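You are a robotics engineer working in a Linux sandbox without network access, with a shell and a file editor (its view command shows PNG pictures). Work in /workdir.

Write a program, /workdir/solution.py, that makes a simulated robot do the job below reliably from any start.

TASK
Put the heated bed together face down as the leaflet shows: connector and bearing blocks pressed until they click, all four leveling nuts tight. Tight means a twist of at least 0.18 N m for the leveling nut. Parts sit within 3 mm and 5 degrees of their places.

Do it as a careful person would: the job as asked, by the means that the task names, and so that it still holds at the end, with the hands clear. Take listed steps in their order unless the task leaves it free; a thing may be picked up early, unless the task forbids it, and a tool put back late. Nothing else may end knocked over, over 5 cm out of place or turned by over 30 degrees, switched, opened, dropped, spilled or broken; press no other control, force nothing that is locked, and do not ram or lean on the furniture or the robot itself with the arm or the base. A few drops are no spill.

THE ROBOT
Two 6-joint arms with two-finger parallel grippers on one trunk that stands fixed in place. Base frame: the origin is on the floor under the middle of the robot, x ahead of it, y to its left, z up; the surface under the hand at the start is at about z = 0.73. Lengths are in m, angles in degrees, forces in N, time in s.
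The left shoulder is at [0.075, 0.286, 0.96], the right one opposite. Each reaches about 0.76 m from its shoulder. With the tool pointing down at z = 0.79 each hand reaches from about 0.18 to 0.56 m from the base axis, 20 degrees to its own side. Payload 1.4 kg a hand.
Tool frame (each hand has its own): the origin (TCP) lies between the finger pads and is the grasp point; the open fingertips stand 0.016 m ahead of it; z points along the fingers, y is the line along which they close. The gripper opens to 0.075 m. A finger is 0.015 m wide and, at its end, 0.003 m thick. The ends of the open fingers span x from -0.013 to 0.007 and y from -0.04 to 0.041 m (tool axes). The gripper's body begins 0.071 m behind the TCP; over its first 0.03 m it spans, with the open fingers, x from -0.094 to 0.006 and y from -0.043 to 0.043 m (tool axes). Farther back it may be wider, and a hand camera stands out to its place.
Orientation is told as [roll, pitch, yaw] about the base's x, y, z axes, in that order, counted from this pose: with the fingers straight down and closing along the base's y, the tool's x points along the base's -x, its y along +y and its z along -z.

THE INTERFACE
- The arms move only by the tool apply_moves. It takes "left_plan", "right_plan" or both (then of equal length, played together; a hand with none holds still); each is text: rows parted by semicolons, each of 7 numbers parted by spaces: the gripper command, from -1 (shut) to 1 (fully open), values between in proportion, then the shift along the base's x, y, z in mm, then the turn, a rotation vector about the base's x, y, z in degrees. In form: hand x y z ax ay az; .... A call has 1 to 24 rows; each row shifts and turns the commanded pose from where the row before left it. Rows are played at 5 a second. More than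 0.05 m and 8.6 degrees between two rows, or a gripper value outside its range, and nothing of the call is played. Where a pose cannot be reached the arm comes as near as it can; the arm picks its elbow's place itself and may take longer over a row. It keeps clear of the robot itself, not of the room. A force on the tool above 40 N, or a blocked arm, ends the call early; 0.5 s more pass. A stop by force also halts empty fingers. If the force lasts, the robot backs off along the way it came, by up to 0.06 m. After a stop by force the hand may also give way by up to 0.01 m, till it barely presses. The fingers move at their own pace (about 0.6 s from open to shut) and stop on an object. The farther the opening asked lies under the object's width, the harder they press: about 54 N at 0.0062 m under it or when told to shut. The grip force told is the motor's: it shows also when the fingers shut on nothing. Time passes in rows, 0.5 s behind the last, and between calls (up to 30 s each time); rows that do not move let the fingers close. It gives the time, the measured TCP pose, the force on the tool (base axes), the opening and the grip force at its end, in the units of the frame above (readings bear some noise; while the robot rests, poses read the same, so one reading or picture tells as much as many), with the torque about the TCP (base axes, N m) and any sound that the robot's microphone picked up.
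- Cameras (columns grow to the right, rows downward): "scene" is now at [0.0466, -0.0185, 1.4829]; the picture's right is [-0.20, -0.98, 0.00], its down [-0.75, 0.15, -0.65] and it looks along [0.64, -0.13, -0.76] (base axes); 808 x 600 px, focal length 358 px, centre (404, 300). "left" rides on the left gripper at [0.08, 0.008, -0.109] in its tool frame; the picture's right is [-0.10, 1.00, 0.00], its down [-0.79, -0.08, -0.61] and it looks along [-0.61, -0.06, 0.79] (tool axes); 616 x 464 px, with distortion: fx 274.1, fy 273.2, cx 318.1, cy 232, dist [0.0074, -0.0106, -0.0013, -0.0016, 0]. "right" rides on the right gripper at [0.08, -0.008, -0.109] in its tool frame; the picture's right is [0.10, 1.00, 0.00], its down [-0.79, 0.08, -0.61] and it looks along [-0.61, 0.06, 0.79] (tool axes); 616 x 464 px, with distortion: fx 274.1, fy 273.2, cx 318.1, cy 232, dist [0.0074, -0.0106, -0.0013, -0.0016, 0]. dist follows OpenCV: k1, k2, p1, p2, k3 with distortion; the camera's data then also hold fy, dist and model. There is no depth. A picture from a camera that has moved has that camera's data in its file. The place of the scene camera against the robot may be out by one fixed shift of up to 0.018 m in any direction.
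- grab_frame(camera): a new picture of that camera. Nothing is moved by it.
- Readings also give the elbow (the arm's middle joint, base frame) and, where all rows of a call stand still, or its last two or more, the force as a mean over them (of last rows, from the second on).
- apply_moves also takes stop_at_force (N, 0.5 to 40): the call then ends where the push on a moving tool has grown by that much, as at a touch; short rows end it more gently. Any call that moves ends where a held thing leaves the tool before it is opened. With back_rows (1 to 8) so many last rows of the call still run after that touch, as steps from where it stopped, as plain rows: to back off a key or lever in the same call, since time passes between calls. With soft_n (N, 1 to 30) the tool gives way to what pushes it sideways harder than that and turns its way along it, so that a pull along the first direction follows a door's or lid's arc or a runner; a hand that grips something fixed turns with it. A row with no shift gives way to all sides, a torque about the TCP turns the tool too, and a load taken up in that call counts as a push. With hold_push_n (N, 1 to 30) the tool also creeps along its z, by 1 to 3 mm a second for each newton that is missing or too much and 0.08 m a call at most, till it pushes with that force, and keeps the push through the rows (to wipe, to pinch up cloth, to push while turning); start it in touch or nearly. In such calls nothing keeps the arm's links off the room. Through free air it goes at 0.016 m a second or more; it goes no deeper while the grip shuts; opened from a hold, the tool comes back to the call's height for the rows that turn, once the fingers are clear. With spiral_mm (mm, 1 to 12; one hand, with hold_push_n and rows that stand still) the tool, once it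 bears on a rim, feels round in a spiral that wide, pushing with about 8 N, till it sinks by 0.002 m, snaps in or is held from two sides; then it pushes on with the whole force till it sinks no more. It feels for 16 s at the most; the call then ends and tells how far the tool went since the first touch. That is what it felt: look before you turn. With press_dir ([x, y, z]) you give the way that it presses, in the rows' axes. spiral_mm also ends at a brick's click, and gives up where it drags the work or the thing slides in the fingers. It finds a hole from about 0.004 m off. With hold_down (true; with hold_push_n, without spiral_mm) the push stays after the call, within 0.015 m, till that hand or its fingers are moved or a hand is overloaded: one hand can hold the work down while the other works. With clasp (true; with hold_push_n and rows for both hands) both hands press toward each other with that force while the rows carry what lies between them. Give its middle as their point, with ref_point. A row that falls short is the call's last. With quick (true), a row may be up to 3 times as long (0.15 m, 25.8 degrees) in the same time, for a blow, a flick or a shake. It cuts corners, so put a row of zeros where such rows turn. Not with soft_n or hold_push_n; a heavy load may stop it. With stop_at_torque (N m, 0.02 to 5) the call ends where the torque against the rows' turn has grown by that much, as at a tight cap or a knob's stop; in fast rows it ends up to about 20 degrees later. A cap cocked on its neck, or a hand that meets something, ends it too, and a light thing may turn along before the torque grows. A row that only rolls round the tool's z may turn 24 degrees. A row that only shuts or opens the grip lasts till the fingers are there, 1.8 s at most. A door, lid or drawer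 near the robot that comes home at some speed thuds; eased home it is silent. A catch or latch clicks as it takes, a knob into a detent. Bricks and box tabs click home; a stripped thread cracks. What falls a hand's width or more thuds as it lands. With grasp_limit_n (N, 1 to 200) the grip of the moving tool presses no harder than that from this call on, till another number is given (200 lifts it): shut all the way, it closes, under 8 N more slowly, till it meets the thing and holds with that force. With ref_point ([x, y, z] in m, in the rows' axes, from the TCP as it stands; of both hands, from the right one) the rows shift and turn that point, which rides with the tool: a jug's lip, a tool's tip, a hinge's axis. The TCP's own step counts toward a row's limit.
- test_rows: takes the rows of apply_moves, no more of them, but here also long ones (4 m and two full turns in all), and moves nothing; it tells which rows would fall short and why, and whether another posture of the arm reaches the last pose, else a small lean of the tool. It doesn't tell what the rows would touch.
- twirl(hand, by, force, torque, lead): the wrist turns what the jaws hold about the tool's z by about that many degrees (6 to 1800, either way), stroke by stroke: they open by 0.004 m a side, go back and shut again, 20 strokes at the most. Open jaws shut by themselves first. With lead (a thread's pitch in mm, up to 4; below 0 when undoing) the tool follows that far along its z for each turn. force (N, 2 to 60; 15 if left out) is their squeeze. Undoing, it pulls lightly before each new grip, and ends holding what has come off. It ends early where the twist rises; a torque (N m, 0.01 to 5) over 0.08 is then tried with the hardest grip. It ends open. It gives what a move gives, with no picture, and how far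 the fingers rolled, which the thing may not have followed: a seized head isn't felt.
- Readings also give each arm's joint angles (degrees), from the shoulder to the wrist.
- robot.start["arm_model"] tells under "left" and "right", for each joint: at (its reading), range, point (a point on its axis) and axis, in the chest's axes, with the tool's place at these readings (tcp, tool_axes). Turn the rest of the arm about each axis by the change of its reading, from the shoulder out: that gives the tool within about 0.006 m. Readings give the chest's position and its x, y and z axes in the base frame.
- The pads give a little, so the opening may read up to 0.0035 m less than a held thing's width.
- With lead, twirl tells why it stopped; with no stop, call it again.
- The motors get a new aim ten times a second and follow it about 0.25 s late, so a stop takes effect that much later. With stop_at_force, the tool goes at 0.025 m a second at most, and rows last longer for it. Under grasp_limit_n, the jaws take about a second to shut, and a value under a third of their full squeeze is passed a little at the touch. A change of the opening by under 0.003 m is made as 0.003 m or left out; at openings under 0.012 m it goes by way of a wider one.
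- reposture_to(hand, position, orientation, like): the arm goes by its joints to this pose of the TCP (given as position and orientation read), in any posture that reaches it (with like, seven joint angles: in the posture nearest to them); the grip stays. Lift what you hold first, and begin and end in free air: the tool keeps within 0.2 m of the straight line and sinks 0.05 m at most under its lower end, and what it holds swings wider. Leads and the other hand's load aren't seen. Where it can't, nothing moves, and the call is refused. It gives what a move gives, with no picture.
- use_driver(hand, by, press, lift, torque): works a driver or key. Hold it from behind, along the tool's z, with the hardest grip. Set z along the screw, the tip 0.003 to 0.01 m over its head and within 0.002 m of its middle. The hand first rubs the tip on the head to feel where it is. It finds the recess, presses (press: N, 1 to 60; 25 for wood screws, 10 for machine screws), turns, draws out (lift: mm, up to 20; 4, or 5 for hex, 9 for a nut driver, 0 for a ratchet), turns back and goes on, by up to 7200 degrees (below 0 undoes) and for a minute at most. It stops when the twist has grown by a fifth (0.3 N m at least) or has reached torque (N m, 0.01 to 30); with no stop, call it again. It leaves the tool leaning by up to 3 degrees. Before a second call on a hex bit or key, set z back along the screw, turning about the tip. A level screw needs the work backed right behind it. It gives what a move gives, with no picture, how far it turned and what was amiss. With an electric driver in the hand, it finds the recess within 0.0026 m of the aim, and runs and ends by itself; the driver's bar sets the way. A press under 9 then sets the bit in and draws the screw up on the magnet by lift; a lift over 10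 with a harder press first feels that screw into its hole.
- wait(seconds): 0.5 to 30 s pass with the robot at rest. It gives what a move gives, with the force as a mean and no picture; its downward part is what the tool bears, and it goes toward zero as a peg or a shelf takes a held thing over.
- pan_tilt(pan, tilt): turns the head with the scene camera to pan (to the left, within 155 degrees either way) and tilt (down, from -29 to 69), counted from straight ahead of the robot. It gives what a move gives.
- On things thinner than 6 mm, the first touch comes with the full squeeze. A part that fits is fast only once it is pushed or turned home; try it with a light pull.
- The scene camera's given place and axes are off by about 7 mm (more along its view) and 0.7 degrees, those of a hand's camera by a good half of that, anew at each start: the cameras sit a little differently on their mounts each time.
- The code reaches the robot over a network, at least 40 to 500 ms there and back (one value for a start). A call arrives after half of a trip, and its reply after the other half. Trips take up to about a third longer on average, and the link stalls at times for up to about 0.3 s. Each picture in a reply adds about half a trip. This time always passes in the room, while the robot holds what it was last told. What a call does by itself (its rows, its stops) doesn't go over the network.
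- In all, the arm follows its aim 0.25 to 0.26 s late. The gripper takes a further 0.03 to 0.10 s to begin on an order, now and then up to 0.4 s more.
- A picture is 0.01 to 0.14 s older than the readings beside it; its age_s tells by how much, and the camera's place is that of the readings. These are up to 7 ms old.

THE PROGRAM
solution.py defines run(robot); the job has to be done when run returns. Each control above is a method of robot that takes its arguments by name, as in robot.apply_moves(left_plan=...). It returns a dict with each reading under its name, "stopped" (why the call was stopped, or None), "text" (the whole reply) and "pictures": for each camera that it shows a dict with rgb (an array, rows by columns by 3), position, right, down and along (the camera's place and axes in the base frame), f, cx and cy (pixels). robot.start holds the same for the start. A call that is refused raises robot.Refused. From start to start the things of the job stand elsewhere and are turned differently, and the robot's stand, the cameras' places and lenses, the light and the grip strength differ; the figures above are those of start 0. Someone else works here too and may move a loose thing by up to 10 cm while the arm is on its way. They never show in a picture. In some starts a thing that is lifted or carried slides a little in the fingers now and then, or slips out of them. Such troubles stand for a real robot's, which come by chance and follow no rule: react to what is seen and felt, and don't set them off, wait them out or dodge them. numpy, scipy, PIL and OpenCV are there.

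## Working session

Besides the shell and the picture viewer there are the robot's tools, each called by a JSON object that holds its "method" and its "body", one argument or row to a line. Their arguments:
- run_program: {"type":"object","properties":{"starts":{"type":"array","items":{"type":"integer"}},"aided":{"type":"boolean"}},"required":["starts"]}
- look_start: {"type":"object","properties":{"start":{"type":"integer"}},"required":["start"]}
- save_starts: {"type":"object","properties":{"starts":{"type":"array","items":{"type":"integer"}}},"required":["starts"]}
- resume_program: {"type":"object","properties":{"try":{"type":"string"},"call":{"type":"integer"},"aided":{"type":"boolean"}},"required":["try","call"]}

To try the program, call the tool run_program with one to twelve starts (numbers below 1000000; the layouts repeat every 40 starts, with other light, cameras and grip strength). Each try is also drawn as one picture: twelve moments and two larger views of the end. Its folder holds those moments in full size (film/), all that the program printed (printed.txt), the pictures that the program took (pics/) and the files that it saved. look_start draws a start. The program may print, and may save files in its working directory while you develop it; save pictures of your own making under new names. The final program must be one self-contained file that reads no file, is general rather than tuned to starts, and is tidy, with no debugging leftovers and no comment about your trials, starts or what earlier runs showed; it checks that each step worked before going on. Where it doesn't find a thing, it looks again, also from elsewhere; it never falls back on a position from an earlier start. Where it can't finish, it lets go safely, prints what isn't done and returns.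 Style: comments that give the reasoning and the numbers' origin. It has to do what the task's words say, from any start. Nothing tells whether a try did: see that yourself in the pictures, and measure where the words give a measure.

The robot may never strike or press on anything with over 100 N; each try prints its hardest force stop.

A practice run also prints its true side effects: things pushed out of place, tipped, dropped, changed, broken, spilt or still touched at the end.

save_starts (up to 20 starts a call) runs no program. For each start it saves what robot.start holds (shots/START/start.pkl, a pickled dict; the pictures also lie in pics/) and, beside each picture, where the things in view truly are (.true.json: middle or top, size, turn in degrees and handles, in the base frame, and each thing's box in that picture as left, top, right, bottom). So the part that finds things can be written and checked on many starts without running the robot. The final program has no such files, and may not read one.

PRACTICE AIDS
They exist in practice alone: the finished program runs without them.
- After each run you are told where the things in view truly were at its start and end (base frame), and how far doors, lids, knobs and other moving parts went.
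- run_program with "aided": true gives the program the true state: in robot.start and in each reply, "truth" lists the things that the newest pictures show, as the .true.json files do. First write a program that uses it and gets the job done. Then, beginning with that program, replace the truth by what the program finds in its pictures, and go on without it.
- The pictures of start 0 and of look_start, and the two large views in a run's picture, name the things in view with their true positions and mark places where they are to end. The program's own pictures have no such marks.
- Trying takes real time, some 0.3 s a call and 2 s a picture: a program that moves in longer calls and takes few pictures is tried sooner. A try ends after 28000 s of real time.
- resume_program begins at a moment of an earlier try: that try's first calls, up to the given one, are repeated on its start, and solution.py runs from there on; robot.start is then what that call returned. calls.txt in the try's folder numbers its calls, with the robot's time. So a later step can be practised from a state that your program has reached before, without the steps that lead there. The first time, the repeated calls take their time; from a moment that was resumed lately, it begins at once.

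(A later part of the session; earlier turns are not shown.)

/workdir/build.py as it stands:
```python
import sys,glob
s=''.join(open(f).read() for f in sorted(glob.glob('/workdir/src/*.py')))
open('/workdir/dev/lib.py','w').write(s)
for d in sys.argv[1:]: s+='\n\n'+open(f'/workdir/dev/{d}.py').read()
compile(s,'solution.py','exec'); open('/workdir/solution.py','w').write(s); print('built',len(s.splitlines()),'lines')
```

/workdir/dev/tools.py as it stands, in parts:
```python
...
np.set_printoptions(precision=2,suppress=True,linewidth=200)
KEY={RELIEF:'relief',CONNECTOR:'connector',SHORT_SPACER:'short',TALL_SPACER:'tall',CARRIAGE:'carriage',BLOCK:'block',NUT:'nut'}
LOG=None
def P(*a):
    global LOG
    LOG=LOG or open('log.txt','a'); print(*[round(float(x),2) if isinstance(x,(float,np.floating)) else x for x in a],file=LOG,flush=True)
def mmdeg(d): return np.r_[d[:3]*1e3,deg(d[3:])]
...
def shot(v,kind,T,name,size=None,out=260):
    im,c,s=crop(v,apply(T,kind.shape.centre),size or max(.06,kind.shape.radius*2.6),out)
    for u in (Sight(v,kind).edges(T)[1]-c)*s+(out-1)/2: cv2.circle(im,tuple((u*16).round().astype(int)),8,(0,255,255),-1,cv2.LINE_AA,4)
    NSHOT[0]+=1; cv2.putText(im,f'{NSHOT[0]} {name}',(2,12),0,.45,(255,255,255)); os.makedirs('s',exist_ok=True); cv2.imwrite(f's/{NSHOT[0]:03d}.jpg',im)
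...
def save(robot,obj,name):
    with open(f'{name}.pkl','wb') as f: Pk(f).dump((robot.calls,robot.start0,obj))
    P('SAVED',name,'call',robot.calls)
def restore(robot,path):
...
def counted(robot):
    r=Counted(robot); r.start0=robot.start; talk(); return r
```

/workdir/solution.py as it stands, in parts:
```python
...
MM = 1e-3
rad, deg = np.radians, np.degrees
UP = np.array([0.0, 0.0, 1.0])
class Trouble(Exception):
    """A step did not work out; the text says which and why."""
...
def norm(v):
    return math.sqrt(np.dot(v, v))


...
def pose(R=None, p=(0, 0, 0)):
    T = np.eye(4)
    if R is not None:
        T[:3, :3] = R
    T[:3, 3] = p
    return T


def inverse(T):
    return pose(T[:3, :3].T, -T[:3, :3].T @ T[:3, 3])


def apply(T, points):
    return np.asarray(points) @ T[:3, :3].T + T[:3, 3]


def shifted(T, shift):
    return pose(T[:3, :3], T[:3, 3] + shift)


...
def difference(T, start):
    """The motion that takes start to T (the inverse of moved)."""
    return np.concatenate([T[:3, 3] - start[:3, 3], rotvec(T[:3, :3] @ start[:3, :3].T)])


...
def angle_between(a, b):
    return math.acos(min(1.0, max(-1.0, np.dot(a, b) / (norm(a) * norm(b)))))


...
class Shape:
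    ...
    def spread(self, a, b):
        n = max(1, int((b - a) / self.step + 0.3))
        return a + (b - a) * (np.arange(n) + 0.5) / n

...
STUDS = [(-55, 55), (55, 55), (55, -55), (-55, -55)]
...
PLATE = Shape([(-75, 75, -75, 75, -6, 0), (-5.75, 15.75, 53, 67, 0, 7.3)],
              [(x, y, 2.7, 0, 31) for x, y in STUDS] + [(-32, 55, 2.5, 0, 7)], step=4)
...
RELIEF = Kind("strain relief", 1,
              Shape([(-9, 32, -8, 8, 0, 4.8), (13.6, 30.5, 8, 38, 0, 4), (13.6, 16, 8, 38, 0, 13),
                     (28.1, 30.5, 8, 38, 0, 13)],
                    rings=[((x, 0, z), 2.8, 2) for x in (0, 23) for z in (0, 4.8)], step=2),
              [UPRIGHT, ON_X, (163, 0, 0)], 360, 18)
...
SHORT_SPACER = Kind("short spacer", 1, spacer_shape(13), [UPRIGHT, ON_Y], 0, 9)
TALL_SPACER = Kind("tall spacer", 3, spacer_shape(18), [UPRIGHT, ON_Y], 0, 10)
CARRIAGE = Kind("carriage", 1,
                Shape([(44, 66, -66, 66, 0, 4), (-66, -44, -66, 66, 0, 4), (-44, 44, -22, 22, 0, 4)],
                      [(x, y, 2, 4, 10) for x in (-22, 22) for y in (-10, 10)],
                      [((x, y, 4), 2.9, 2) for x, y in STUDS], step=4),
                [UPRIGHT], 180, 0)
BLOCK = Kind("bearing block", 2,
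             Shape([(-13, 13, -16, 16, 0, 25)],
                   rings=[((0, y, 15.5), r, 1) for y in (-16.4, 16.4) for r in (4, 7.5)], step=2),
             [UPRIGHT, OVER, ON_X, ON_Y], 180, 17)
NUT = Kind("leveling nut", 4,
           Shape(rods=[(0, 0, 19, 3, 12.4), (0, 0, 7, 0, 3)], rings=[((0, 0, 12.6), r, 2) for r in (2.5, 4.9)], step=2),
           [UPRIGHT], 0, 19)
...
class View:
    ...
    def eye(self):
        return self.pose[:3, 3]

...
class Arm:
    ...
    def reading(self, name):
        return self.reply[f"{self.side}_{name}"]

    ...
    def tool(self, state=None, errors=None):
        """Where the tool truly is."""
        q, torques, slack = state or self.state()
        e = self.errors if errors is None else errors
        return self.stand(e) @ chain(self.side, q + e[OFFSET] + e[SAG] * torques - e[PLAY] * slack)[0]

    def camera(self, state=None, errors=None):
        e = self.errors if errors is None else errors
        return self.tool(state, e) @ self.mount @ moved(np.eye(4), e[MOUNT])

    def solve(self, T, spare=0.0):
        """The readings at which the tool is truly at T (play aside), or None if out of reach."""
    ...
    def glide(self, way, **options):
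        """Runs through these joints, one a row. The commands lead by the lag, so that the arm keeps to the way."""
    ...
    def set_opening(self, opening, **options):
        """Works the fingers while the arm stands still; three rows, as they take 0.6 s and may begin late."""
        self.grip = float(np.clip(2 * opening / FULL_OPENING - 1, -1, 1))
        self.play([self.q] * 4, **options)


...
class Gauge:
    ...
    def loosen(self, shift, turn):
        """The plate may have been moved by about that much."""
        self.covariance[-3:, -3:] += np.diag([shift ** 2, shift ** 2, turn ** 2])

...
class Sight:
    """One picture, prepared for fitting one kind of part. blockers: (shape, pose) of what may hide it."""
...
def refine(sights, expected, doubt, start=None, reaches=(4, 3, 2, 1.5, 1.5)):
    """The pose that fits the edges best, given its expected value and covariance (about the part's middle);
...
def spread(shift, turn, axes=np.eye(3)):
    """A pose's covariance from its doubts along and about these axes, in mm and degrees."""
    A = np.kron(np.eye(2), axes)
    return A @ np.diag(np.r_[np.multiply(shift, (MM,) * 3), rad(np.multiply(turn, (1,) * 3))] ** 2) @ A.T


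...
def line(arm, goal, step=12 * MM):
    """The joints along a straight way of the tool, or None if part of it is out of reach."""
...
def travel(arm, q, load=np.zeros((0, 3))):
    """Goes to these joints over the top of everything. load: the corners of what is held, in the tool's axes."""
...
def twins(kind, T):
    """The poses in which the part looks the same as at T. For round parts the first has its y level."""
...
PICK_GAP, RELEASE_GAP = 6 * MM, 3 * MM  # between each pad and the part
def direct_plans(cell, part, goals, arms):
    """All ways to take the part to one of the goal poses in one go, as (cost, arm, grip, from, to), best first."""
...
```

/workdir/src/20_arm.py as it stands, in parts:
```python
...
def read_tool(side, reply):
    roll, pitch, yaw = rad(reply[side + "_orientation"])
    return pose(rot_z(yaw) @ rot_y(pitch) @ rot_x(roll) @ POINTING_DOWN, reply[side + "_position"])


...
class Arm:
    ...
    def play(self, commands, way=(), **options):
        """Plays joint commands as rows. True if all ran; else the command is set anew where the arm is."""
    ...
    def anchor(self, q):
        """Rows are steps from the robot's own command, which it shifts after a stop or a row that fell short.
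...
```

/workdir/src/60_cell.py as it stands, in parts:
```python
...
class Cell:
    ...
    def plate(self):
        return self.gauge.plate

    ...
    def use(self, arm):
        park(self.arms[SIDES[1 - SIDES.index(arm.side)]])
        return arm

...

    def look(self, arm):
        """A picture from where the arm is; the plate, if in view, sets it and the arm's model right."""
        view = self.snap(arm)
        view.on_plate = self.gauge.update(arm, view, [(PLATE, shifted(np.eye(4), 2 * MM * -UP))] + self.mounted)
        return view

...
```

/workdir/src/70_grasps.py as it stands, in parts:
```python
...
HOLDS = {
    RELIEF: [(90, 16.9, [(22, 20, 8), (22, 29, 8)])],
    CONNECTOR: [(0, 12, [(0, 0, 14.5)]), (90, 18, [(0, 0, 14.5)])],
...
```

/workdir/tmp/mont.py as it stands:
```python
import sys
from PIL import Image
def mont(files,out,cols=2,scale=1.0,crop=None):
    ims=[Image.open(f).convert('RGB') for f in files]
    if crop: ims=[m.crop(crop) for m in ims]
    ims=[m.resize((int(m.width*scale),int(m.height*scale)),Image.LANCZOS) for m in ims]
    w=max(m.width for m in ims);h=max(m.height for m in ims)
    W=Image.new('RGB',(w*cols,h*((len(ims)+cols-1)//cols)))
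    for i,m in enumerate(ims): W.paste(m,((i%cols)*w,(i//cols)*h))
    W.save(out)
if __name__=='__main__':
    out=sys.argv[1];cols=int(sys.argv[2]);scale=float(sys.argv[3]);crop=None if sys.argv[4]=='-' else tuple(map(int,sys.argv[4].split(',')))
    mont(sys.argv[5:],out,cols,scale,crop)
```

View /workdir/tmp/a.png

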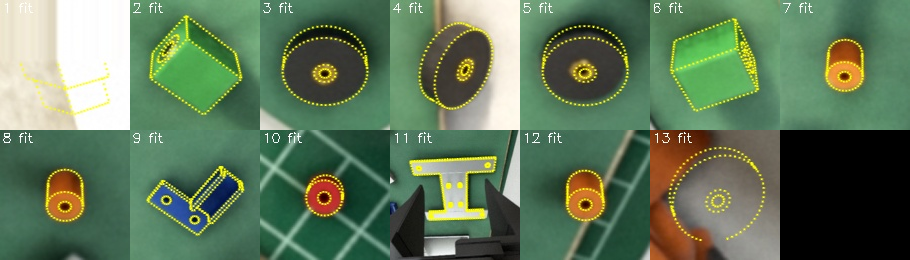

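```bash
cd /workdir
cat > src/75_handling.py <<'E'


# ---------------------------------------------------------------------------
# Taking and putting.
# ---------------------------------------------------------------------------

class Hold:
    """A part in a hand. seen: its pose in the hand camera's axes, which no error of the arm's model touches."""

    def __init__(self, cell, part, arm, grip):
        self.cell, self.part, self.arm, self.grip, self.kind = cell, part, arm, grip, part.kind
        self.seen = inverse(arm.camera()) @ part.pose
        self.on_tool = inverse(arm.tool()) @ part.pose

    def look(self, shift=1.0, turn=2.0):
        """Measures the part in the fingers and the plate in one picture. Gives how well the part fits."""
        view = self.cell.look(self.arm, [(self.kind.shape, inverse(self.cell.plate) @ self.arm.tool() @ self.on_tool)])
        expected = view.pose @ self.seen
        T, score = refine([Sight(view, self.kind)], expected, spread(shift, turn, view.tool[:3, :3]))
        self.seen, self.on_tool, self.part.pose = inverse(view.pose) @ T, inverse(self.arm.tool()) @ T, T
        self.view = view
        return score

    def tool_for(self, T):
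        return T @ inverse(self.on_tool)

    def corners(self):
        return apply(self.on_tool, self.kind.shape.corners)

    def miss(self, T):
        """The motion from where the part is to T."""
        return difference(T, self.arm.tool() @ self.on_tool)

    def move(self, T, step=6 * MM, **options):
        way = line(self.arm, self.tool_for(T), step)
        if way is None:
            raise Trouble(f"the {self.kind.name} cannot be brought to its place")
        return self.arm.glide(way, **options)

    def settle(self, T, across, height, turn=rad(1.5), pulses=10):
        return self.arm.settle(self.tool_for(T), across, height, turn, self.on_tool[:3, 3], pulses)


def take(cell, part, arm, grip, start):
    part.pose = start
    cell.use(arm).set_opening(grip.width + 2 * PICK_GAP)
    travel(arm, arm.solve(shifted(start @ grip.tool, 30 * MM * UP)))
    for height in (0, None):
        view = cell.look(arm)
        T, score = refine([Sight(view, part.kind)], part.pose, spread((2.5, 2.5, 0.7), (0.5, 0.5, 3)))
        P('take', part.kind.name, score, mmdeg(difference(T, part.pose)), view.on_plate); shot(view, part.kind, T, 'take')
        part.pose = T
        if height is not None:
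            arm.glide(line(arm, part.pose @ grip.tool, 8 * MM))
        arm.settle(part.pose @ grip.tool, 1.2 * MM, 1 * MM, rad(2.5))
    P(' miss', mmdeg(difference(part.pose @ grip.tool, arm.tool())))
    arm.set_opening(0, grasp_limit_n=SQUEEZE)
    arm.set_opening(0)
    hold = Hold(cell, part, arm, grip)
    was = hold.seen
    s = hold.look((1, 1.5, 0.7), (2, 1, 3)); shot(hold.view, part.kind, part.pose, 'shut')
    P(' shut', arm.opening * 1e3, arm.reading('grip_force'), s, mmdeg(difference(hold.on_tool, inverse(arm.tool()) @ hold.view.pose @ was)))
    hold.move(shifted(part.pose, 25 * MM * UP))
    return hold


SQUEEZE = 30
E
python3 - <<'E'
p='/workdir/src/60_cell.py'; s=open(p).read()
s=s.replace('''    def look(self, arm):''','''    def look(self, arm, covers=()):''')
s=s.replace('''[(PLATE, shifted(np.eye(4), 2 * MM * -UP))] + self.mounted)''','''[(PLATE, pose(p=-2 * MM * UP)), *self.mounted, *covers])''')
open(p,'w').write(s)
E
cat > dev/expD.py <<'E'
def truth_of(c,robot,arm):
    tr=robot.last.get('truth') or robot.grab_frame(camera=arm.side)['truth']
    return [(t['name'][-8:],(np.array(t['centre'])*1e3).round().tolist(),t['yaw'],t['tilt']) for t in tr if 'size' in t and norm(np.array(t['centre'])-c.plate[:3,3])<.13 and 'board' not in t['name']]
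def put_exp(c,robot,part,seat,entry,offset=(0,0),arms=None,release=True):
    t=time.process_time()
    plans=direct_plans(c,part,twins(part.kind,c.plate@seat),arms or c.arms.values())
    P('=====',part.kind.name,len(plans),'plans',time.process_time()-t,'s')
    cost,arm,grip,start,goal=plans[0]; seat=inverse(c.plate)@goal
    P('cost',cost,arm.side,'tilt',deg(angle_between((goal@grip.tool)[:3,2],-UP)),grip.tool[:3,3]*1e3,deg(arm.solve(goal@grip.tool)))
    h=take(c,part,arm,grip,start); above=lambda z:shifted(c.plate@seat,np.r_[offset,z]*MM)
    travel(arm,arm.solve(h.tool_for(above(entry+8))),h.corners())
    for z in (entry+2,entry+1):
        was=h.on_tool; s=h.look(.5,1); shot(h.view,part.kind,part.pose,'over'); P('over',s,h.view.on_plate,mmdeg(difference(h.on_tool,was)),'miss',mmdeg(h.miss(above(z))))
        n=robot.calls; ok=h.settle(above(z),.4*MM,1*MM,rad(1)); P(' settled',ok,robot.calls-n,mmdeg(h.miss(above(z))))
    was=h.on_tool; s=h.look(.5,1); shot(h.view,part.kind,part.pose,'over'); P('over',s,h.view.on_plate,mmdeg(difference(h.on_tool,was)),'miss',mmdeg(h.miss(above(z))))
    for z in (entry-5,-1) if entry>10 else (-1,):
        h.move(above(z),3*MM); P(' down',z,mmdeg(h.miss(above(z))),arm.reading('force'))
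        c.gauge.loosen(1*MM,rad(1)); pl=c.plate; was=h.on_tool; s=h.look(.7,2); shot(h.view,part.kind,part.pose,'in'); P(' in',s,h.view.on_plate,mmdeg(difference(h.on_tool,was)),'plate',mmdeg(difference(c.plate,pl))[[0,1,5]],'miss',mmdeg(h.miss(above(0))))
    P(truth_of(c,robot,arm))
    if release: let_go(c,robot,h,seat)
    return h,seat
def let_go(c,robot,h,seat):
    arm,part=h.arm,h.part
    arm.set_opening(h.grip.width+2*RELEASE_GAP); arm.glide(line(arm,shifted(arm.tool(),35*MM*UP)))
    c.loose.remove(part); c.mounted.append((part.kind.shape,seat)); c.gauge.loosen(1*MM,rad(1))
    v=c.look(arm); T,s=refine([Sight(v,part.kind)],c.plate@seat,spread((.3,.3,3),1)); shot(v,part.kind,T,'done'); P(' done',s,mmdeg(difference(T,c.plate@seat)),truth_of(c,robot,arm),arm.reply['time'])
def at(x,y,z): return pose(p=np.array([x,y,z])*MM)
def run(robot):
    robot=counted(robot); c=restore(robot,'/workdir/runs/013_start39/found.pkl')
    c.loose=c.loose[1:-1]; of=lambda k:[p for p in c.loose if p.kind is k]
    put_exp(c,robot,of(RELIEF)[0],at(-55,55,0),31)
    put_exp(c,robot,of(SHORT_SPACER)[0],at(-55,55,5),26)
    for s,o in zip(STUDS[1:],((0,0),(1.2,0),(0,2.2))): put_exp(c,robot,of(TALL_SPACER)[0],at(*s,0),31,o)
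    save(robot,c,'spacers')
    put_exp(c,robot,of(CARRIAGE)[0],at(0,0,18),13)
    save(robot,c,'carriage')
E
python3 build.py tools expD && cat > tmp/t15.py <<'E'
import sys; sys.path.insert(0,'.')
exec(open('solution.py').read())
c=restore(None,'runs/013_start39/found.pkl'); c.loose=c.loose[1:-1]; of=lambda k:[p for p in c.loose if p.kind is k]
for part,seat in [(of(RELIEF)[0],at(-55,55,0)),(of(SHORT_SPACER)[0],at(-55,55,5)),(of(TALL_SPACER)[0],at(55,55,0)),(of(CARRIAGE)[0],at(0,0,18)),(of(BLOCK)[0],at(22,0,22)),(of(NUT)[0],at(55,55,22))]:
    t=time.time(); plans=direct_plans(c,part,twins(part.kind,c.plate@seat),c.arms.values()); print(part.kind.name,len(plans),time.time()-t)
    for cost,arm,grip,start,goal in plans[:2]: print('  ',round(cost,2),arm.side,deg(angle_between((goal@grip.tool)[:3,2],-UP)).round(),grip.tool[:3,3]*1e3,deg(arm.solve(start@grip.tool)).round(),deg(arm.solve(goal@grip.tool)).round())
E
python3 tmp/t15.py
```

```text
built 1527 lines
strain relief 5 0.18226313591003418
   3.48 left 24.0 [22.   23.71 19.88] [-28.  35. 112.  44.  20. 113.] [-32.  64.  55.  40.  11.  28.]
   3.62 left 18.0 [22.   15.98 20.36] [-26.  33. 114.  40.  15. 110.] [-31.  69.  45.  51.   8.  29.]
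short spacer 6 1.7502264976501465
   3.19 right 30.0 [-6.5   0.   18.76] [66. 54. 80. 22. 16. 36.] [37. 62. 60. 30.  3. 11.]
   3.19 right 30.0 [ 6.5  -0.   18.76] [66. 54. 80. 22. 16. 36.] [37. 62. 60. 30.  3. 11.]
tall spacer 164 3.503113269805908
   1.1 right 18.0 [-3.4   0.   22.46] [51. 44. 94. 26.  2. 15.] [28. 60. 62. 42. -1.  6.]
   1.1 right 18.0 [ 3.4  -0.   22.46] [51. 44. 94. 26.  2. 15.] [28. 60. 62. 42. -1.  6.]
carriage 192 0.9192013740539551
   1.34 left 18.0 [-3.4   0.   12.46] [-10.  50.  83.  44. -19. -80.] [-37.  57.  65.  46. -16. -53.]
   1.34 left 18.0 [ 3.4  -0.   12.46] [-10.  50.  83.  44. -19. -80.] [-37.  57.  65.  46. -16. -53.]
bearing block 158 0.44695138931274414
   0.85 right 18.0 [-0.   -2.47 22.61] [  3.  30. 120.  29. -19. -73.] [ 35.  51.  73.  43. -12. -29.]
   0.85 right 18.0 [ 0.    2.47 22.61] [  3.  30. 120.  29. -19. -73.] [ 35.  51.  73.  43. -12. -29.]
leveling nut 38 1.7737536430358887
   1.81 right 18.0 [-4.02  0.   20.06] [-0. 53. 78. 34.  3. 18.] [28. 58. 61. 45. -1.  6.]
   1.81 right 18.0 [ 4.02 -0.   20.06] [-0. 53. 78. 34.  3. 18.] [28. 58. 61. 45. -1.  6.]
```

{"method": "resume_program", "body": {
  "try": "013_start39",
  "call": 98,
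  "aided": true
}}

```text
start 39: the program ran to its end; ended at 526 s after 244 calls; force stops 0; side effects: none; picture: runs/014_start39/film.png
truly, at the start (base frame, m): heated bed plate middle [0.457, -0.009, 0.76], turned -89.0 degrees; strain relief middle [0.355, 0.16, 0.748], turned -6.0 degrees; tall bed spacer middle [0.403, 0.33, 0.751], turned 87.0 degrees; tall bed spacer middle [0.331, 0.04, 0.751], turned -177.0 degrees; short bed spacer middle [0.245, 0.18, 0.736], turned 87.0 degrees; tall bed spacer middle [0.412, 0.114, 0.751], turned -149.0 degrees; bed carriage middle [0.5, 0.207, 0.756], turned -89.0 degrees; heater connector middle [0.383, 0.242, 0.748], turned -154.0 degrees; linear bearing block middle [0.334, -0.076, 0.754], turned 92.0 degrees; linear bearing block middle [0.383, -0.302, 0.754], turned 15.0 degrees; leveling nut middle [0.402, -0.132, 0.748], turned 158.0 degrees; leveling nut middle [0.31, -0.32, 0.748], turned 162.0 degrees; leveling nut middle [0.288, -0.143, 0.746], turned -150.0 degrees; leveling nut middle [0.539, -0.308, 0.748], turned -41.0 degrees; green work board middle [0.442, -0.009, 0.74], turned -89.0 degrees
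truly, at the end (base frame, m): heated bed plate middle [0.457, -0.009, 0.76], turned -89.0 degrees; strain relief middle [0.522, 0.032, 0.758], turned -60.0 degrees; tall bed spacer middle [0.362, 0.067, 0.75], turned -89.0 degrees; tall bed spacer middle [0.513, -0.063, 0.758], turned 149.0 degrees; short bed spacer middle [0.511, 0.047, 0.762], turned -148.0 degrees; tall bed spacer middle [0.371, -0.036, 0.753], turned -107.0 degrees; bed carriage middle [0.456, -0.007, 0.784], turned -89.0 degrees; linear bearing block middle [0.334, -0.076, 0.754], turned 92.0 degrees; linear bearing block middle [0.383, -0.302, 0.754], turned 15.0 degrees; leveling nut middle [0.333, -0.12, 0.748], turned 164.0 degrees; leveling nut middle [0.31, -0.32, 0.748], turned 162.0 degrees; leveling nut middle [0.288, -0.143, 0.746], turned -150.0 degrees; leveling nut middle [0.539, -0.308, 0.748], turned -41.0 degrees; green work board middle [0.442, -0.009, 0.74], turned -89.0 degrees; heated bed leaflet middle [0.735, -0.084, 0.863], turned -90.0 degrees
truly, parts that move: spool scale tare button slides from 0 (shut) to 2 (open) mm: -0 at the start, -0 to -0 on the way, -0 at the end
```

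```bash
cd /workdir && cat runs/014_start39/log.txt | cut -c1-260; python3 tmp/mont.py tmp/a.png 9 0.8 - runs/014_start39/s/*.jpg
```

```text
===== strain relief 5 plans 0.12 s
cost 3.48 left tilt 24.0 [22.   23.71 19.88] [-31.7   63.9   55.4   39.83  11.37  28.21]
take strain relief 0.71 [0.11 1.   0.17 0.1  0.38 0.8 ] 0
take strain relief 0.64 [-0.08  2.42 -1.18  0.27  1.07 -0.45] 0
 miss [ 0.5  -0.5   0.15 -0.03  0.93 -0.6 ]
 shut 17.4 28.7 0.44 [ 0.91 -0.59  0.26  0.4  -0.38 -0.7 ]
over 0.69 74 [ 0.36 -1.26  0.9  -1.4  -0.12 -1.74] miss [ 0.08  0.64 -3.57 -0.77 -0.15 -2.25]
 settled False 10 [-0.06 -0.61  0.62 -0.59 -1.06 -0.14]
over 0.67 None [ 0.41  0.1  -0.13 -0.27 -1.23  0.11] miss [ 0.36 -0.71 -0.34 -0.88  0.17 -0.16]
 settled True 8 [ 0.2  -0.05  0.93 -0.98  0.08  0.01]
over 0.67 58 [ 0.04 -0.96 -0.02 -0.29 -0.71 -0.23] miss [ 0.22  1.29  1.05 -1.12  0.81 -0.33]
 down 26 [ 0.38 -0.26 -1.08 -0.36 -0.07  0.26] [-1.7, 0.3, 1.6]
 in 0.68 60 [ 0.15  0.74 -0.94 -0.44  0.66 -0.03] plate [0.3  0.71 0.02] miss [  1.14  -0.24 -27.91  -0.75  -0.73   0.11]
 down -1 [ -0.12   0.72 -21.59  -0.26  -0.06   0.08] [-0.7, 0.0, 10.2]
 in 0.34 38 [-0.22  0.42 -0.71  0.51  3.01  0.72] plate [-1.43 -0.72  0.06] miss [ -1.58  -0.32 -21.4   -0.1   -3.03   1.1 ]
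[('ed plate', [457.0, -9.0, 760.0], -89.0, 0), ('n relief', [523.0, 35.0, 783.0], -92.0, 10), ('d spacer', [412.0, 114.0, 751.0], -149.0, 0)]
 done 0.16 [ 0.18  0.05 -0.87  0.53 -0.07  0.22] [('ed plate', [457.0, -9.0, 760.0], -89.0, 0), ('n relief', [523.0, 30.0, 759.0], -69.0, 21), ('d spacer', [412.0, 114.0, 751.0], -149.0, 0)] 254.3
===== short spacer 6 plans 1.84 s
cost 5.01 left tilt 18.0 [-4.02  0.   19.86] [-18.64  65.14  57.01  56.25 -19.2   92.25]
take short spacer 0.87 [-1.33 -0.21 -0.02  0.04 -0.3   0.02] 0
take short spacer 0.85 [ 0.94  1.82  0.87 -0.1  -0.23  0.  ] 0
 miss [-0.82 -0.73  0.3  -0.09 -0.06 -0.09]
 shut 13.3 29.8 0.7 [-0.98  0.12 -0.24 -1.62 -0.73 -0.99]
over 0.63 91 [ 0.02  0.41  0.45  0.55 -0.75  0.27] miss [ 1.11  1.81 -4.85 -0.84  0.66  0.33]
 settled False 10 [-0.38 -0.65 -1.27 -1.9   0.67 -0.15]
over 0.67 89 [0.07 0.01 0.21 0.53 0.18 0.15] miss [-0.32 -0.4  -2.09 -1.59  1.16 -0.16]
 settled False 10 [ 0.02  0.23 -1.07 -1.31  1.12  0.25]
over 0.66 90 [ 0.03 -0.12 -0.09 -0.21  0.21 -0.11] miss [-0.08  0.34 -1.17 -1.16  0.84  0.22]
 down 21 [-0.45  0.17 -1.7  -0.62  0.46  0.06] [-2.2, 0.4, 1.0]
 in 0.69 88 [-0.01  0.11 -0.44 -0.06  2.43 -0.06] plate [0.47 0.51 0.12] miss [ -0.05   0.67 -23.15   1.72  -0.19   0.2 ]
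 down -1 [ 0.86  0.25 -2.34  0.82 -0.44 -0.35] [-1.8, 1.5, 2.2]
 in 0.72 85 [ 0.18 -0.08 -0.47  0.66 -1.93  0.23] plate [-0.89 -0.42 -0.2 ] miss [ 0.08 -0.24 -1.88 -0.87  0.69 -0.55]
[('ed plate', [457.0, -9.0, 760.0], -89.0, 0), ('n relief', [521.0, 32.0, 758.0], -60.0, 26), ('d spacer', [511.0, 48.0, 762.0], -149.0, 1), ('d spacer', [412.0, 114.0, 751.0], -149.0, 0)]
 done 0.79 [-0.3  -0.31  6.09  0.12 -0.51  0.  ] [('ed plate', [457.0, -9.0, 760.0], -89.0, 0), ('n relief', [522.0, 32.0, 759.0], -60.0, 26), ('d spacer', [511.0, 48.0, 762.0], -149.0, 1), ('d spacer', [412.0, 114.0, 751.0], -149.0, 0)] 318.1
===== tall spacer 162 plans 3.2 s
cost 1.09 right tilt 18.0 [-3.4   0.   22.46] [28.07 59.48 63.05 41.72 -0.65  6.35]
take tall spacer 0.95 [ 0.75 -0.1  -0.55  0.02  0.31 -0.01] 90
take tall spacer 0.87 [ 0.09  0.27 -0.17 -0.27 -0.32  0.08] 81
 miss [ 0.45  0.64  0.29 -0.   -0.12 -0.06]
 shut 13.3 27.6 0.64 [-0.53 -0.13  0.07  0.71  0.08 -0.52]
over 0.56 87 [-0.01 -0.54  0.5  -0.45 -0.26  0.08] miss [ 0.57  1.94 -4.72 -0.19 -0.26  0.22]
 settled True 2 [-0.24 -0.23 -0.06 -0.55 -0.35 -0.06]
over 0.57 85 [0.23 0.01 0.38 0.12 0.02 0.03] miss [ 0.26  0.63 -0.46 -0.39 -0.39  0.07]
 settled True 2 [ 0.23  0.07 -0.49 -0.46 -0.38 -0.49]
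over 0.56 84 [-0.35  0.12  0.35  0.03 -0.68 -0.03] miss [-0.09  0.25 -0.35 -0.73  0.22 -0.45]
 down 26 [-1.77 -0.14 -0.68 -0.06  0.08 -0.  ] [-3.2, -1.8, 0.5]
 in 0.74 79 [ 0.11  1.21  0.47 -0.74  3.16  0.18] plate [0.31 0.05 0.02] miss [ -0.83  -1.25 -26.23   0.92  -3.03  -0.08]
 down -1 [-1.13 -0.02 -0.93  0.06 -0.21  0.22] [4.3, 1.0, 1.2]
 in 0.52 69 [-0.15 -0.05  0.59  0.63  0.55 -0.22] plate [ 0.57 -0.23 -0.01] miss [-0.84 -0.45  0.62  0.92 -0.35  0.21]
[('ed plate', [457.0, -9.0, 760.0], -89.0, 0), ('n relief', [522.0, 32.0, 758.0], -60.0, 26), ('d spacer', [513.0, -63.0, 758.0], 149.0, 2), ('d spacer', [511.0, 48.0, 762.0], -149.0, 1), ('d spacer', [412.0, 114.0, 751.0], -149.0, 0)]
 done 0.76 [ 0.33 -0.32  0.26 -0.58 -1.51  0.  ] [('ed plate', [457.0, -9.0, 760.0], -89.0, 0), ('n relief', [522.0, 32.0, 759.0], -60.0, 26), ('d spacer', [513.0, -63.0, 758.0], 149.0, 0), ('d spacer', [511.0, 48.0, 762.0], -148.0, 1), ('d spacer', [412.0, 11
===== tall spacer 224 plans 5.56 s
cost 1.0 left tilt 18.0 [-3.4   0.   22.46] [-46.95  54.21  72.41  34.78  -0.67   0.77]
take tall spacer 0.93 [ 0.06 -0.35  1.18 -0.29 -0.46  0.02] 120
take tall spacer 0.67 [ 2.28 -0.04 -1.83  0.24 -0.64  0.35] 106
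 miss [ 0.49 -0.21  0.08  0.6  -0.82  0.15]
 shut 13.3 28.5 0.46 [-1.38 -0.5   0.44  0.98 -0.87 -0.73]
over 0.52 113 [-0.39  0.69 -0.48  0.23  0.24 -0.06] miss [-1.   -1.72 -6.39 -0.21 -0.48  0.03]
 settled False 10 [ 0.63 -0.21 -1.07  0.14 -1.46  0.16]
over 0.54 110 [ 0.15 -1.06  0.34 -0.45  0.95  0.28] miss [ 1.43  0.48 -1.62 -0.9  -1.77  0.34]
 settled False 10 [ 0.15 -0.4  -1.18 -1.15 -1.56  0.18]
over 0.59 110 [ 0.23 -0.74 -0.08 -0.5   1.09  0.13] miss [ 1.05  0.1  -1.17 -2.26 -1.99  0.2 ]
 down 26 [ 1.96 -0.72 -2.5  -0.63 -0.53  0.02] [2.3, -2.3, 1.8]
 in 0.67 107 [ 0.01  0.45  0.22 -0.07  2.41 -0.17] plate [0.28 0.49 0.19] miss [  2.07  -0.69 -28.32  -2.3   -2.26   0.04]
 down -1 [  1.58  -0.13 -26.69  -0.3   -0.4   -0.  ] [-2.6, 2.4, 16.1]
 in 0.69 53 [-0.54  0.21  0.73 -0.48 -0.1   0.16] plate [-1.07 -0.57 -0.06] miss [ -0.25  -0.25 -25.22  -0.59   0.03  -0.08]
[('ed plate', [457.0, -9.0, 760.0], -89.0, 0), ('n relief', [522.0, 32.0, 758.0], -60.0, 26), ('d spacer', [513.0, -63.0, 758.0], 149.0, 0), ('d spacer', [511.0, 47.0, 762.0], -148.0, 1), ('d spacer', [401.0, -63.0, 788.0], -173.0, 2)]
 done 0.02 [ 0.13  0.1   0.61  0.75 -1.32 -0.  ] [('ed plate', [457.0, -9.0, 760.0], -89.0, 0), ('n relief', [522.0, 32.0, 759.0], -60.0, 26), ('d spacer', [513.0, -63.0, 758.0], 149.0, 0), ('d spacer', [511.0, 47.0, 762.0], -148.0, 1), ('d spacer', [372.0, -3
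===== tall spacer 146 plans 5.01 s
cost 0.91 left tilt 12.0 [-2.29  0.   22.76] [-36.72  44.06  91.46  32.25   0.1    5.37]
take tall spacer 0.91 [ 0.31 -1.18  0.78 -0.2  -0.68  0.08] 23
take tall spacer 0.76 [ 1.03  0.4  -1.18  0.07 -0.47  0.16] 0
 miss [ 0.87  0.21  0.47 -0.33 -0.62 -0.01]
 shut 13.6 27.3 0.38 [-1.67 -0.39 -0.02  0.66 -0.44 -0.33]
over 0.44 115 [-0.2   0.15 -0.14 -0.18  0.65  0.08] miss [ 0.98  0.1  -4.85 -0.71 -0.96  0.12]
 settled False 10 [ 0.25 -0.36 -0.19 -0.74 -1.25 -0.28]
over 0.41 113 [ 0.2  -0.77  0.03 -0.28  0.47  0.14] miss [ 1.03  0.65 -1.17 -1.22 -1.53 -0.17]
 settled False 10 [-0.42  0.82 -1.24 -1.3  -1.22  0.28]
over 0.47 113 [ 0.07  0.68  0.26 -0.74  0.29  0.08] miss [-0.66  0.18 -0.97 -2.1  -1.12  0.23]
 down 26 [ 1.33 -0.33 -3.25 -0.64 -0.41  0.11] [0.9, -1.7, 0.7]
 in 0.44 111 [-0.07  0.48 -0.14 -0.76  0.71  0.12] plate [-0.44 -0.52 -0.02] miss [  0.64  -1.24 -29.41  -1.66  -0.67   0.05]
 down -1 [  0.3   -0.81 -27.76  -0.89  -0.17   0.01] [-1.1, 1.5, 19.7]
 in 0.45 90 [-0.09  0.19 -0.12 -0.86 -0.22  0.2 ] plate [-0.97  0.45  0.04] miss [ -0.87  -0.54 -26.9   -1.55   0.46   0.05]
[('ed plate', [457.0, -9.0, 760.0], -89.0, 0), ('n relief', [522.0, 32.0, 758.0], -60.0, 26), ('d spacer', [399.0, 48.0, 788.0], 57.0, 0), ('d spacer', [513.0, -63.0, 758.0], 149.0, 0), ('d spacer', [511.0, 47.0, 762.0], -148.0, 2), ('d spacer', [372.0, -34.0,
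 done 0.03 [ 0.03 -0.01 -0.61  0.59 -0.2   0.  ] [('ed plate', [457.0, -9.0, 760.0], -89.0, 0), ('n relief', [522.0, 32.0, 758.0], -60.0, 26), ('d spacer', [362.0, 67.0, 750.0], -89.0, 90), ('d spacer', [513.0, -63.0, 758.0], 149.0, 0), ('d spacer', [511.0, 47
SAVED spacers call 302
===== carriage 192 plans 0.82 s
cost 1.35 left tilt 18.0 [-3.4   0.   12.46] [-36.79  57.13  64.62  46.45 -15.68 -52.99]
take carriage 0.84 [ 0.49 -0.3  -0.59 -0.44 -0.03 -0.1 ] None
take carriage 0.76 [ 0.   -0.96  0.46  0.04 -0.05 -0.07] 0
 miss [ 0.54 -1.01 -0.17 -0.84 -0.37  0.57]
 shut 43.4 29.5 0.7 [-0.21 -1.17 -0.07  0.4  -0.    0.03]
over 0.83 97 [-0.1   0.26  0.05 -0.24 -0.03  0.02] miss [ 2.08 -0.2  -2.9  -0.52 -0.28  0.22]
 settled True 8 [ 0.18 -0.01  0.7  -0.48 -0.1   0.3 ]
over 0.83 98 [-0.2  -0.49  0.38 -0.09 -0.65  0.03] miss [ 0.91  0.59 -0.01  0.18 -0.01  0.34]
 settled False 10 [ 1.41 -1.66 -0.81 -0.78  0.08  0.52]
over 0.84 109 [ 0.98  0.71 -0.43 -0.17  0.06 -0.11] miss [ 0.49 -2.94 -0.88 -0.85  0.22  0.33]
 down 8 [ 1.27 -2.57 -4.5  -0.78 -0.12 -0.18] [-0.8, 2.3, 3.3]
 in 0.85 107 [-0.77 -0.42 -0.53  0.11 -0.44  0.07] plate [-0.4  -0.57 -0.09] miss [  1.25  -2.5  -13.29  -0.34  -0.2   -0.18]
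 down -1 [  1.79  -1.89 -12.43  -0.35  -0.29  -0.09] [-3.2, 2.2, 5.1]
 in 0.84 108 [-0.23  0.02 -0.82 -0.16 -0.66  0.04] plate [-0.57 -0.67 -0.1 ] miss [  1.14  -2.44 -12.51   0.32  -0.1   -0.19]
[('ed plate', [457.0, -9.0, 760.0], -89.0, 0), ('n relief', [522.0, 32.0, 758.0], -60.0, 26), ('d spacer', [362.0, 67.0, 750.0], -89.0, 90), ('d spacer', [513.0, -63.0, 758.0], 149.0, 0), ('d spacer', [511.0, 47.0, 762.0], -148.0, 2), ('d spacer', [371.0, -36.
 done 0.28 [-0.03 -0.57  0.18 -0.59  0.48  0.09] [('ed plate', [457.0, -9.0, 760.0], -89.0, 0), ('n relief', [522.0, 32.0, 758.0], -60.0, 26), ('d spacer', [362.0, 67.0, 750.0], -89.0, 90), ('d spacer', [513.0, -63.0, 758.0], 149.0, 0), ('d spacer', [511.0, 47
SAVED carriage call 342
```

View /workdir/tmp/a.png

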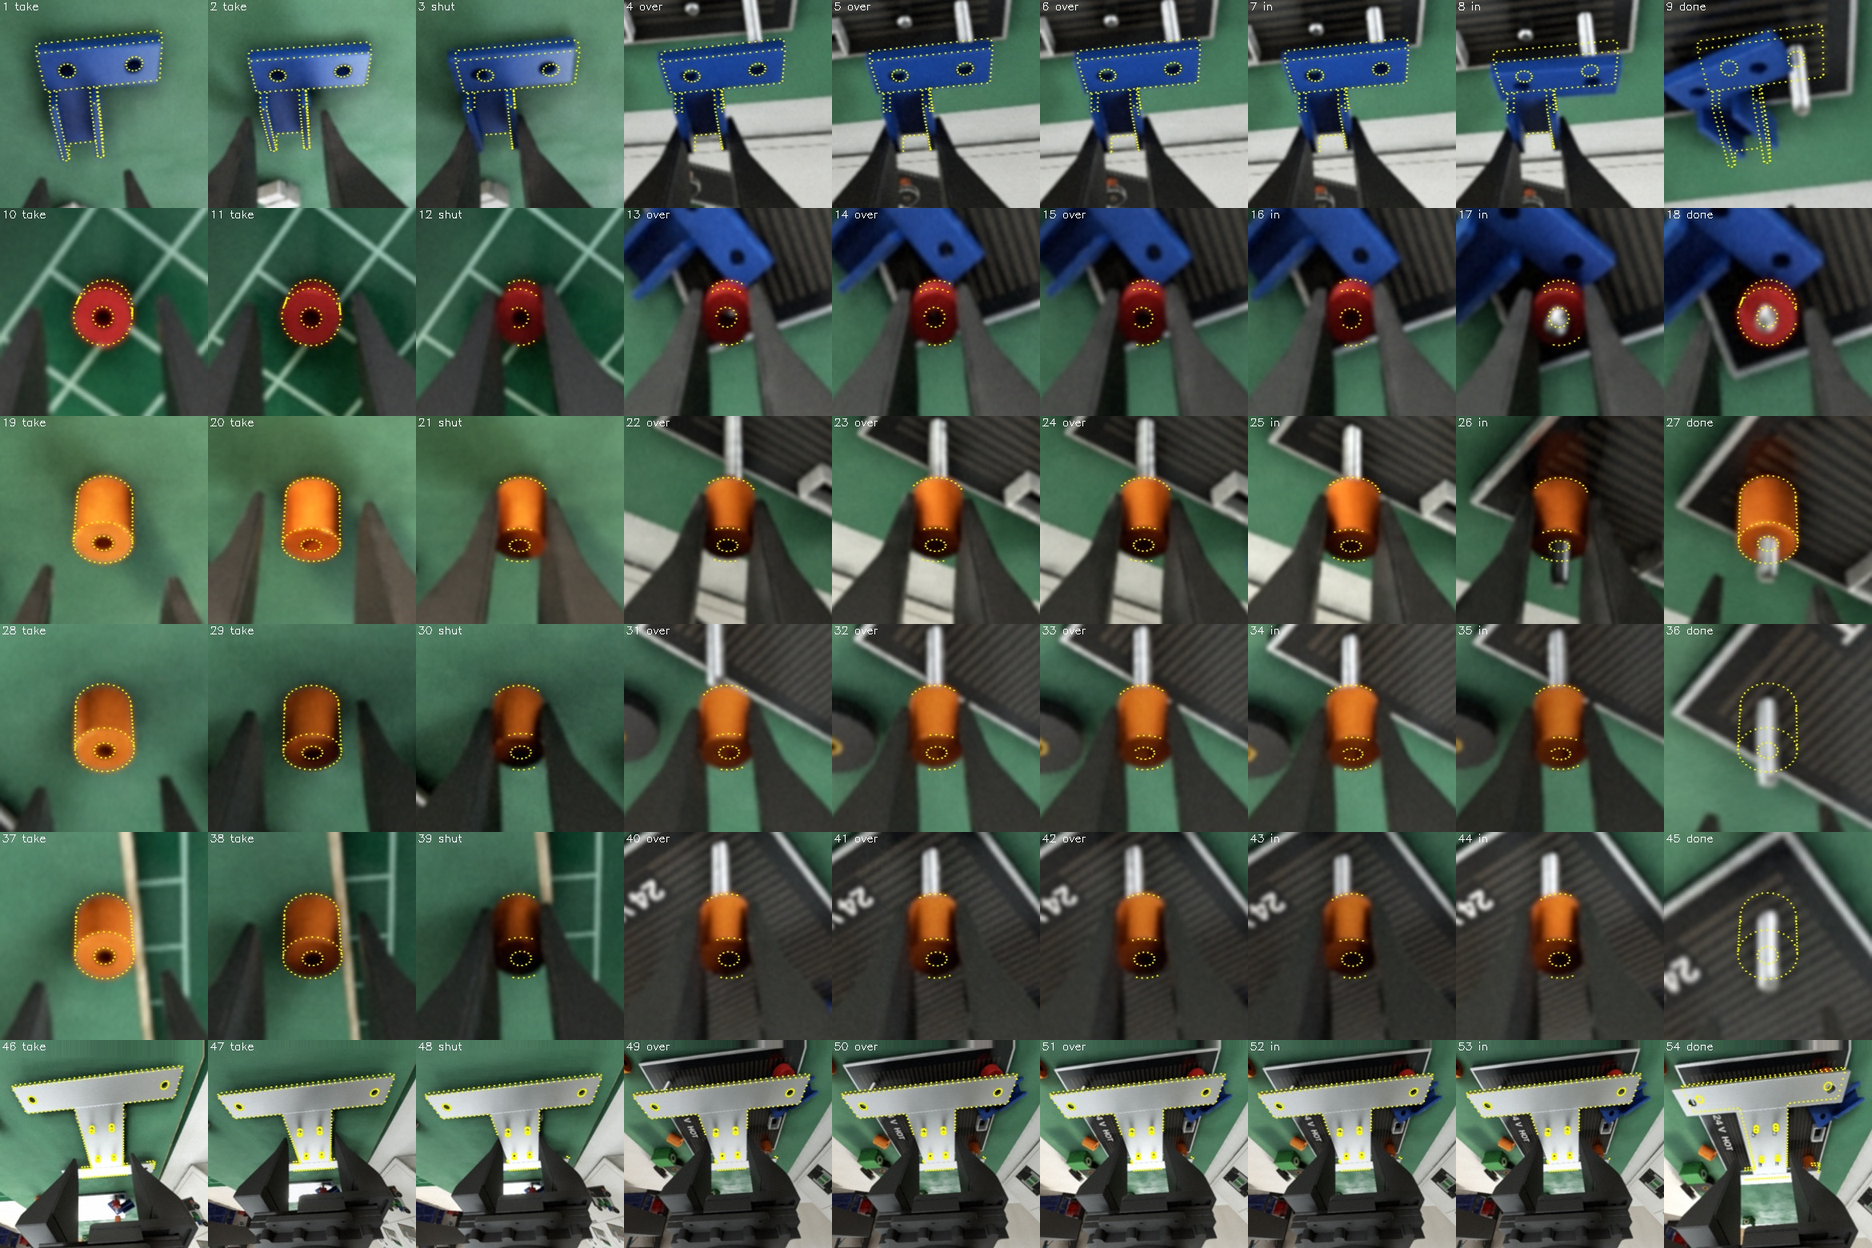

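```bash
cd /workdir
python3 - <<'E'
p='/workdir/src/70_grasps.py'; s=open(p).read()
s=s.replace("RELIEF: [(90, 16.9, [(22, 20, 8), (22, 29, 8)])],","RELIEF: [(0, 16, [(3, 0, 4.5)])],")
open(p,'w').write(s)
s=open('/workdir/dev/expD.py').read()
a=s.index("    for z in (entry+2,entry+1):"); b=s.index("    P(truth_of(c,robot,arm))\n")
s=s[:a]+'''    for z in (entry+3,):
        was=h.on_tool; s=h.look(.5,1); shot(h.view,part.kind,part.pose,'over'); P('over',s,h.view.on_plate,mmdeg(difference(h.on_tool,was)),'miss',mmdeg(h.miss(above(z))))
        n=robot.calls; ok=h.settle(above(z),.7*MM,1.5*MM,rad(1.2),6); P(' settled',ok,robot.calls-n,mmdeg(h.miss(above(z))))
    t=arm.reply['time']; arm.play([arm.q]*2); arm.play([arm.q]*2,hold_push_n=push,spiral_mm=3,press_dir=[0,0,-1]); arm.command,arm.adrift=read_tool(arm.side,arm.reply),True
    P(' spiral',arm.reply['time']-t,mmdeg(h.miss(c.plate@seat)),arm.reading('force'))
    c.gauge.loosen(1*MM,rad(1)); pl=c.plate; was=h.on_tool; s=h.look(.7,2); shot(h.view,part.kind,part.pose,'in'); P(' in',s,h.view.on_plate,mmdeg(difference(h.on_tool,was)),'plate',mmdeg(difference(c.plate,pl))[[0,1,5]],'miss',mmdeg(h.miss(c.plate@seat)))
'''+s[b:]
s=s.replace("release=True):","release=True,push=8):")
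s=s.replace("arm.set_opening(h.grip.width+2*RELEASE_GAP); arm.glide","T=arm.tool(); arm.set_opening(h.grip.width+2*RELEASE_GAP); P(' opened',mmdeg(difference(arm.tool(),T)),arm.reading('force')); arm.glide")
s=s.replace("    c.loose.remove(part);","    q=arm.q; arm.anchor(q); P(' anchor',deg(arm.q-q))\n    c.loose.remove(part);")
s=s.replace("((0,0),(1.2,0),(0,2.2))","((0,1.5),(1.5,0),(-1.5,1.5))")
s+='''    for x in (-22,22): put_exp(c,robot,of(BLOCK)[0],at(x,0,22),6,push=25)
    save(robot,c,'blocks')
'''
open('/workdir/dev/expD.py','w').write(s)
E
python3 build.py tools expD && python3 tmp/t15.py | head -3
```

```text
built 1529 lines
strain relief 0 0.0778656005859375
short spacer 6 1.5017225742340088
   3.19 right 30.0 [-6.5   0.   18.76] [66. 54. 80. 22. 16. 36.] [37. 62. 60. 30.  3. 11.]
```

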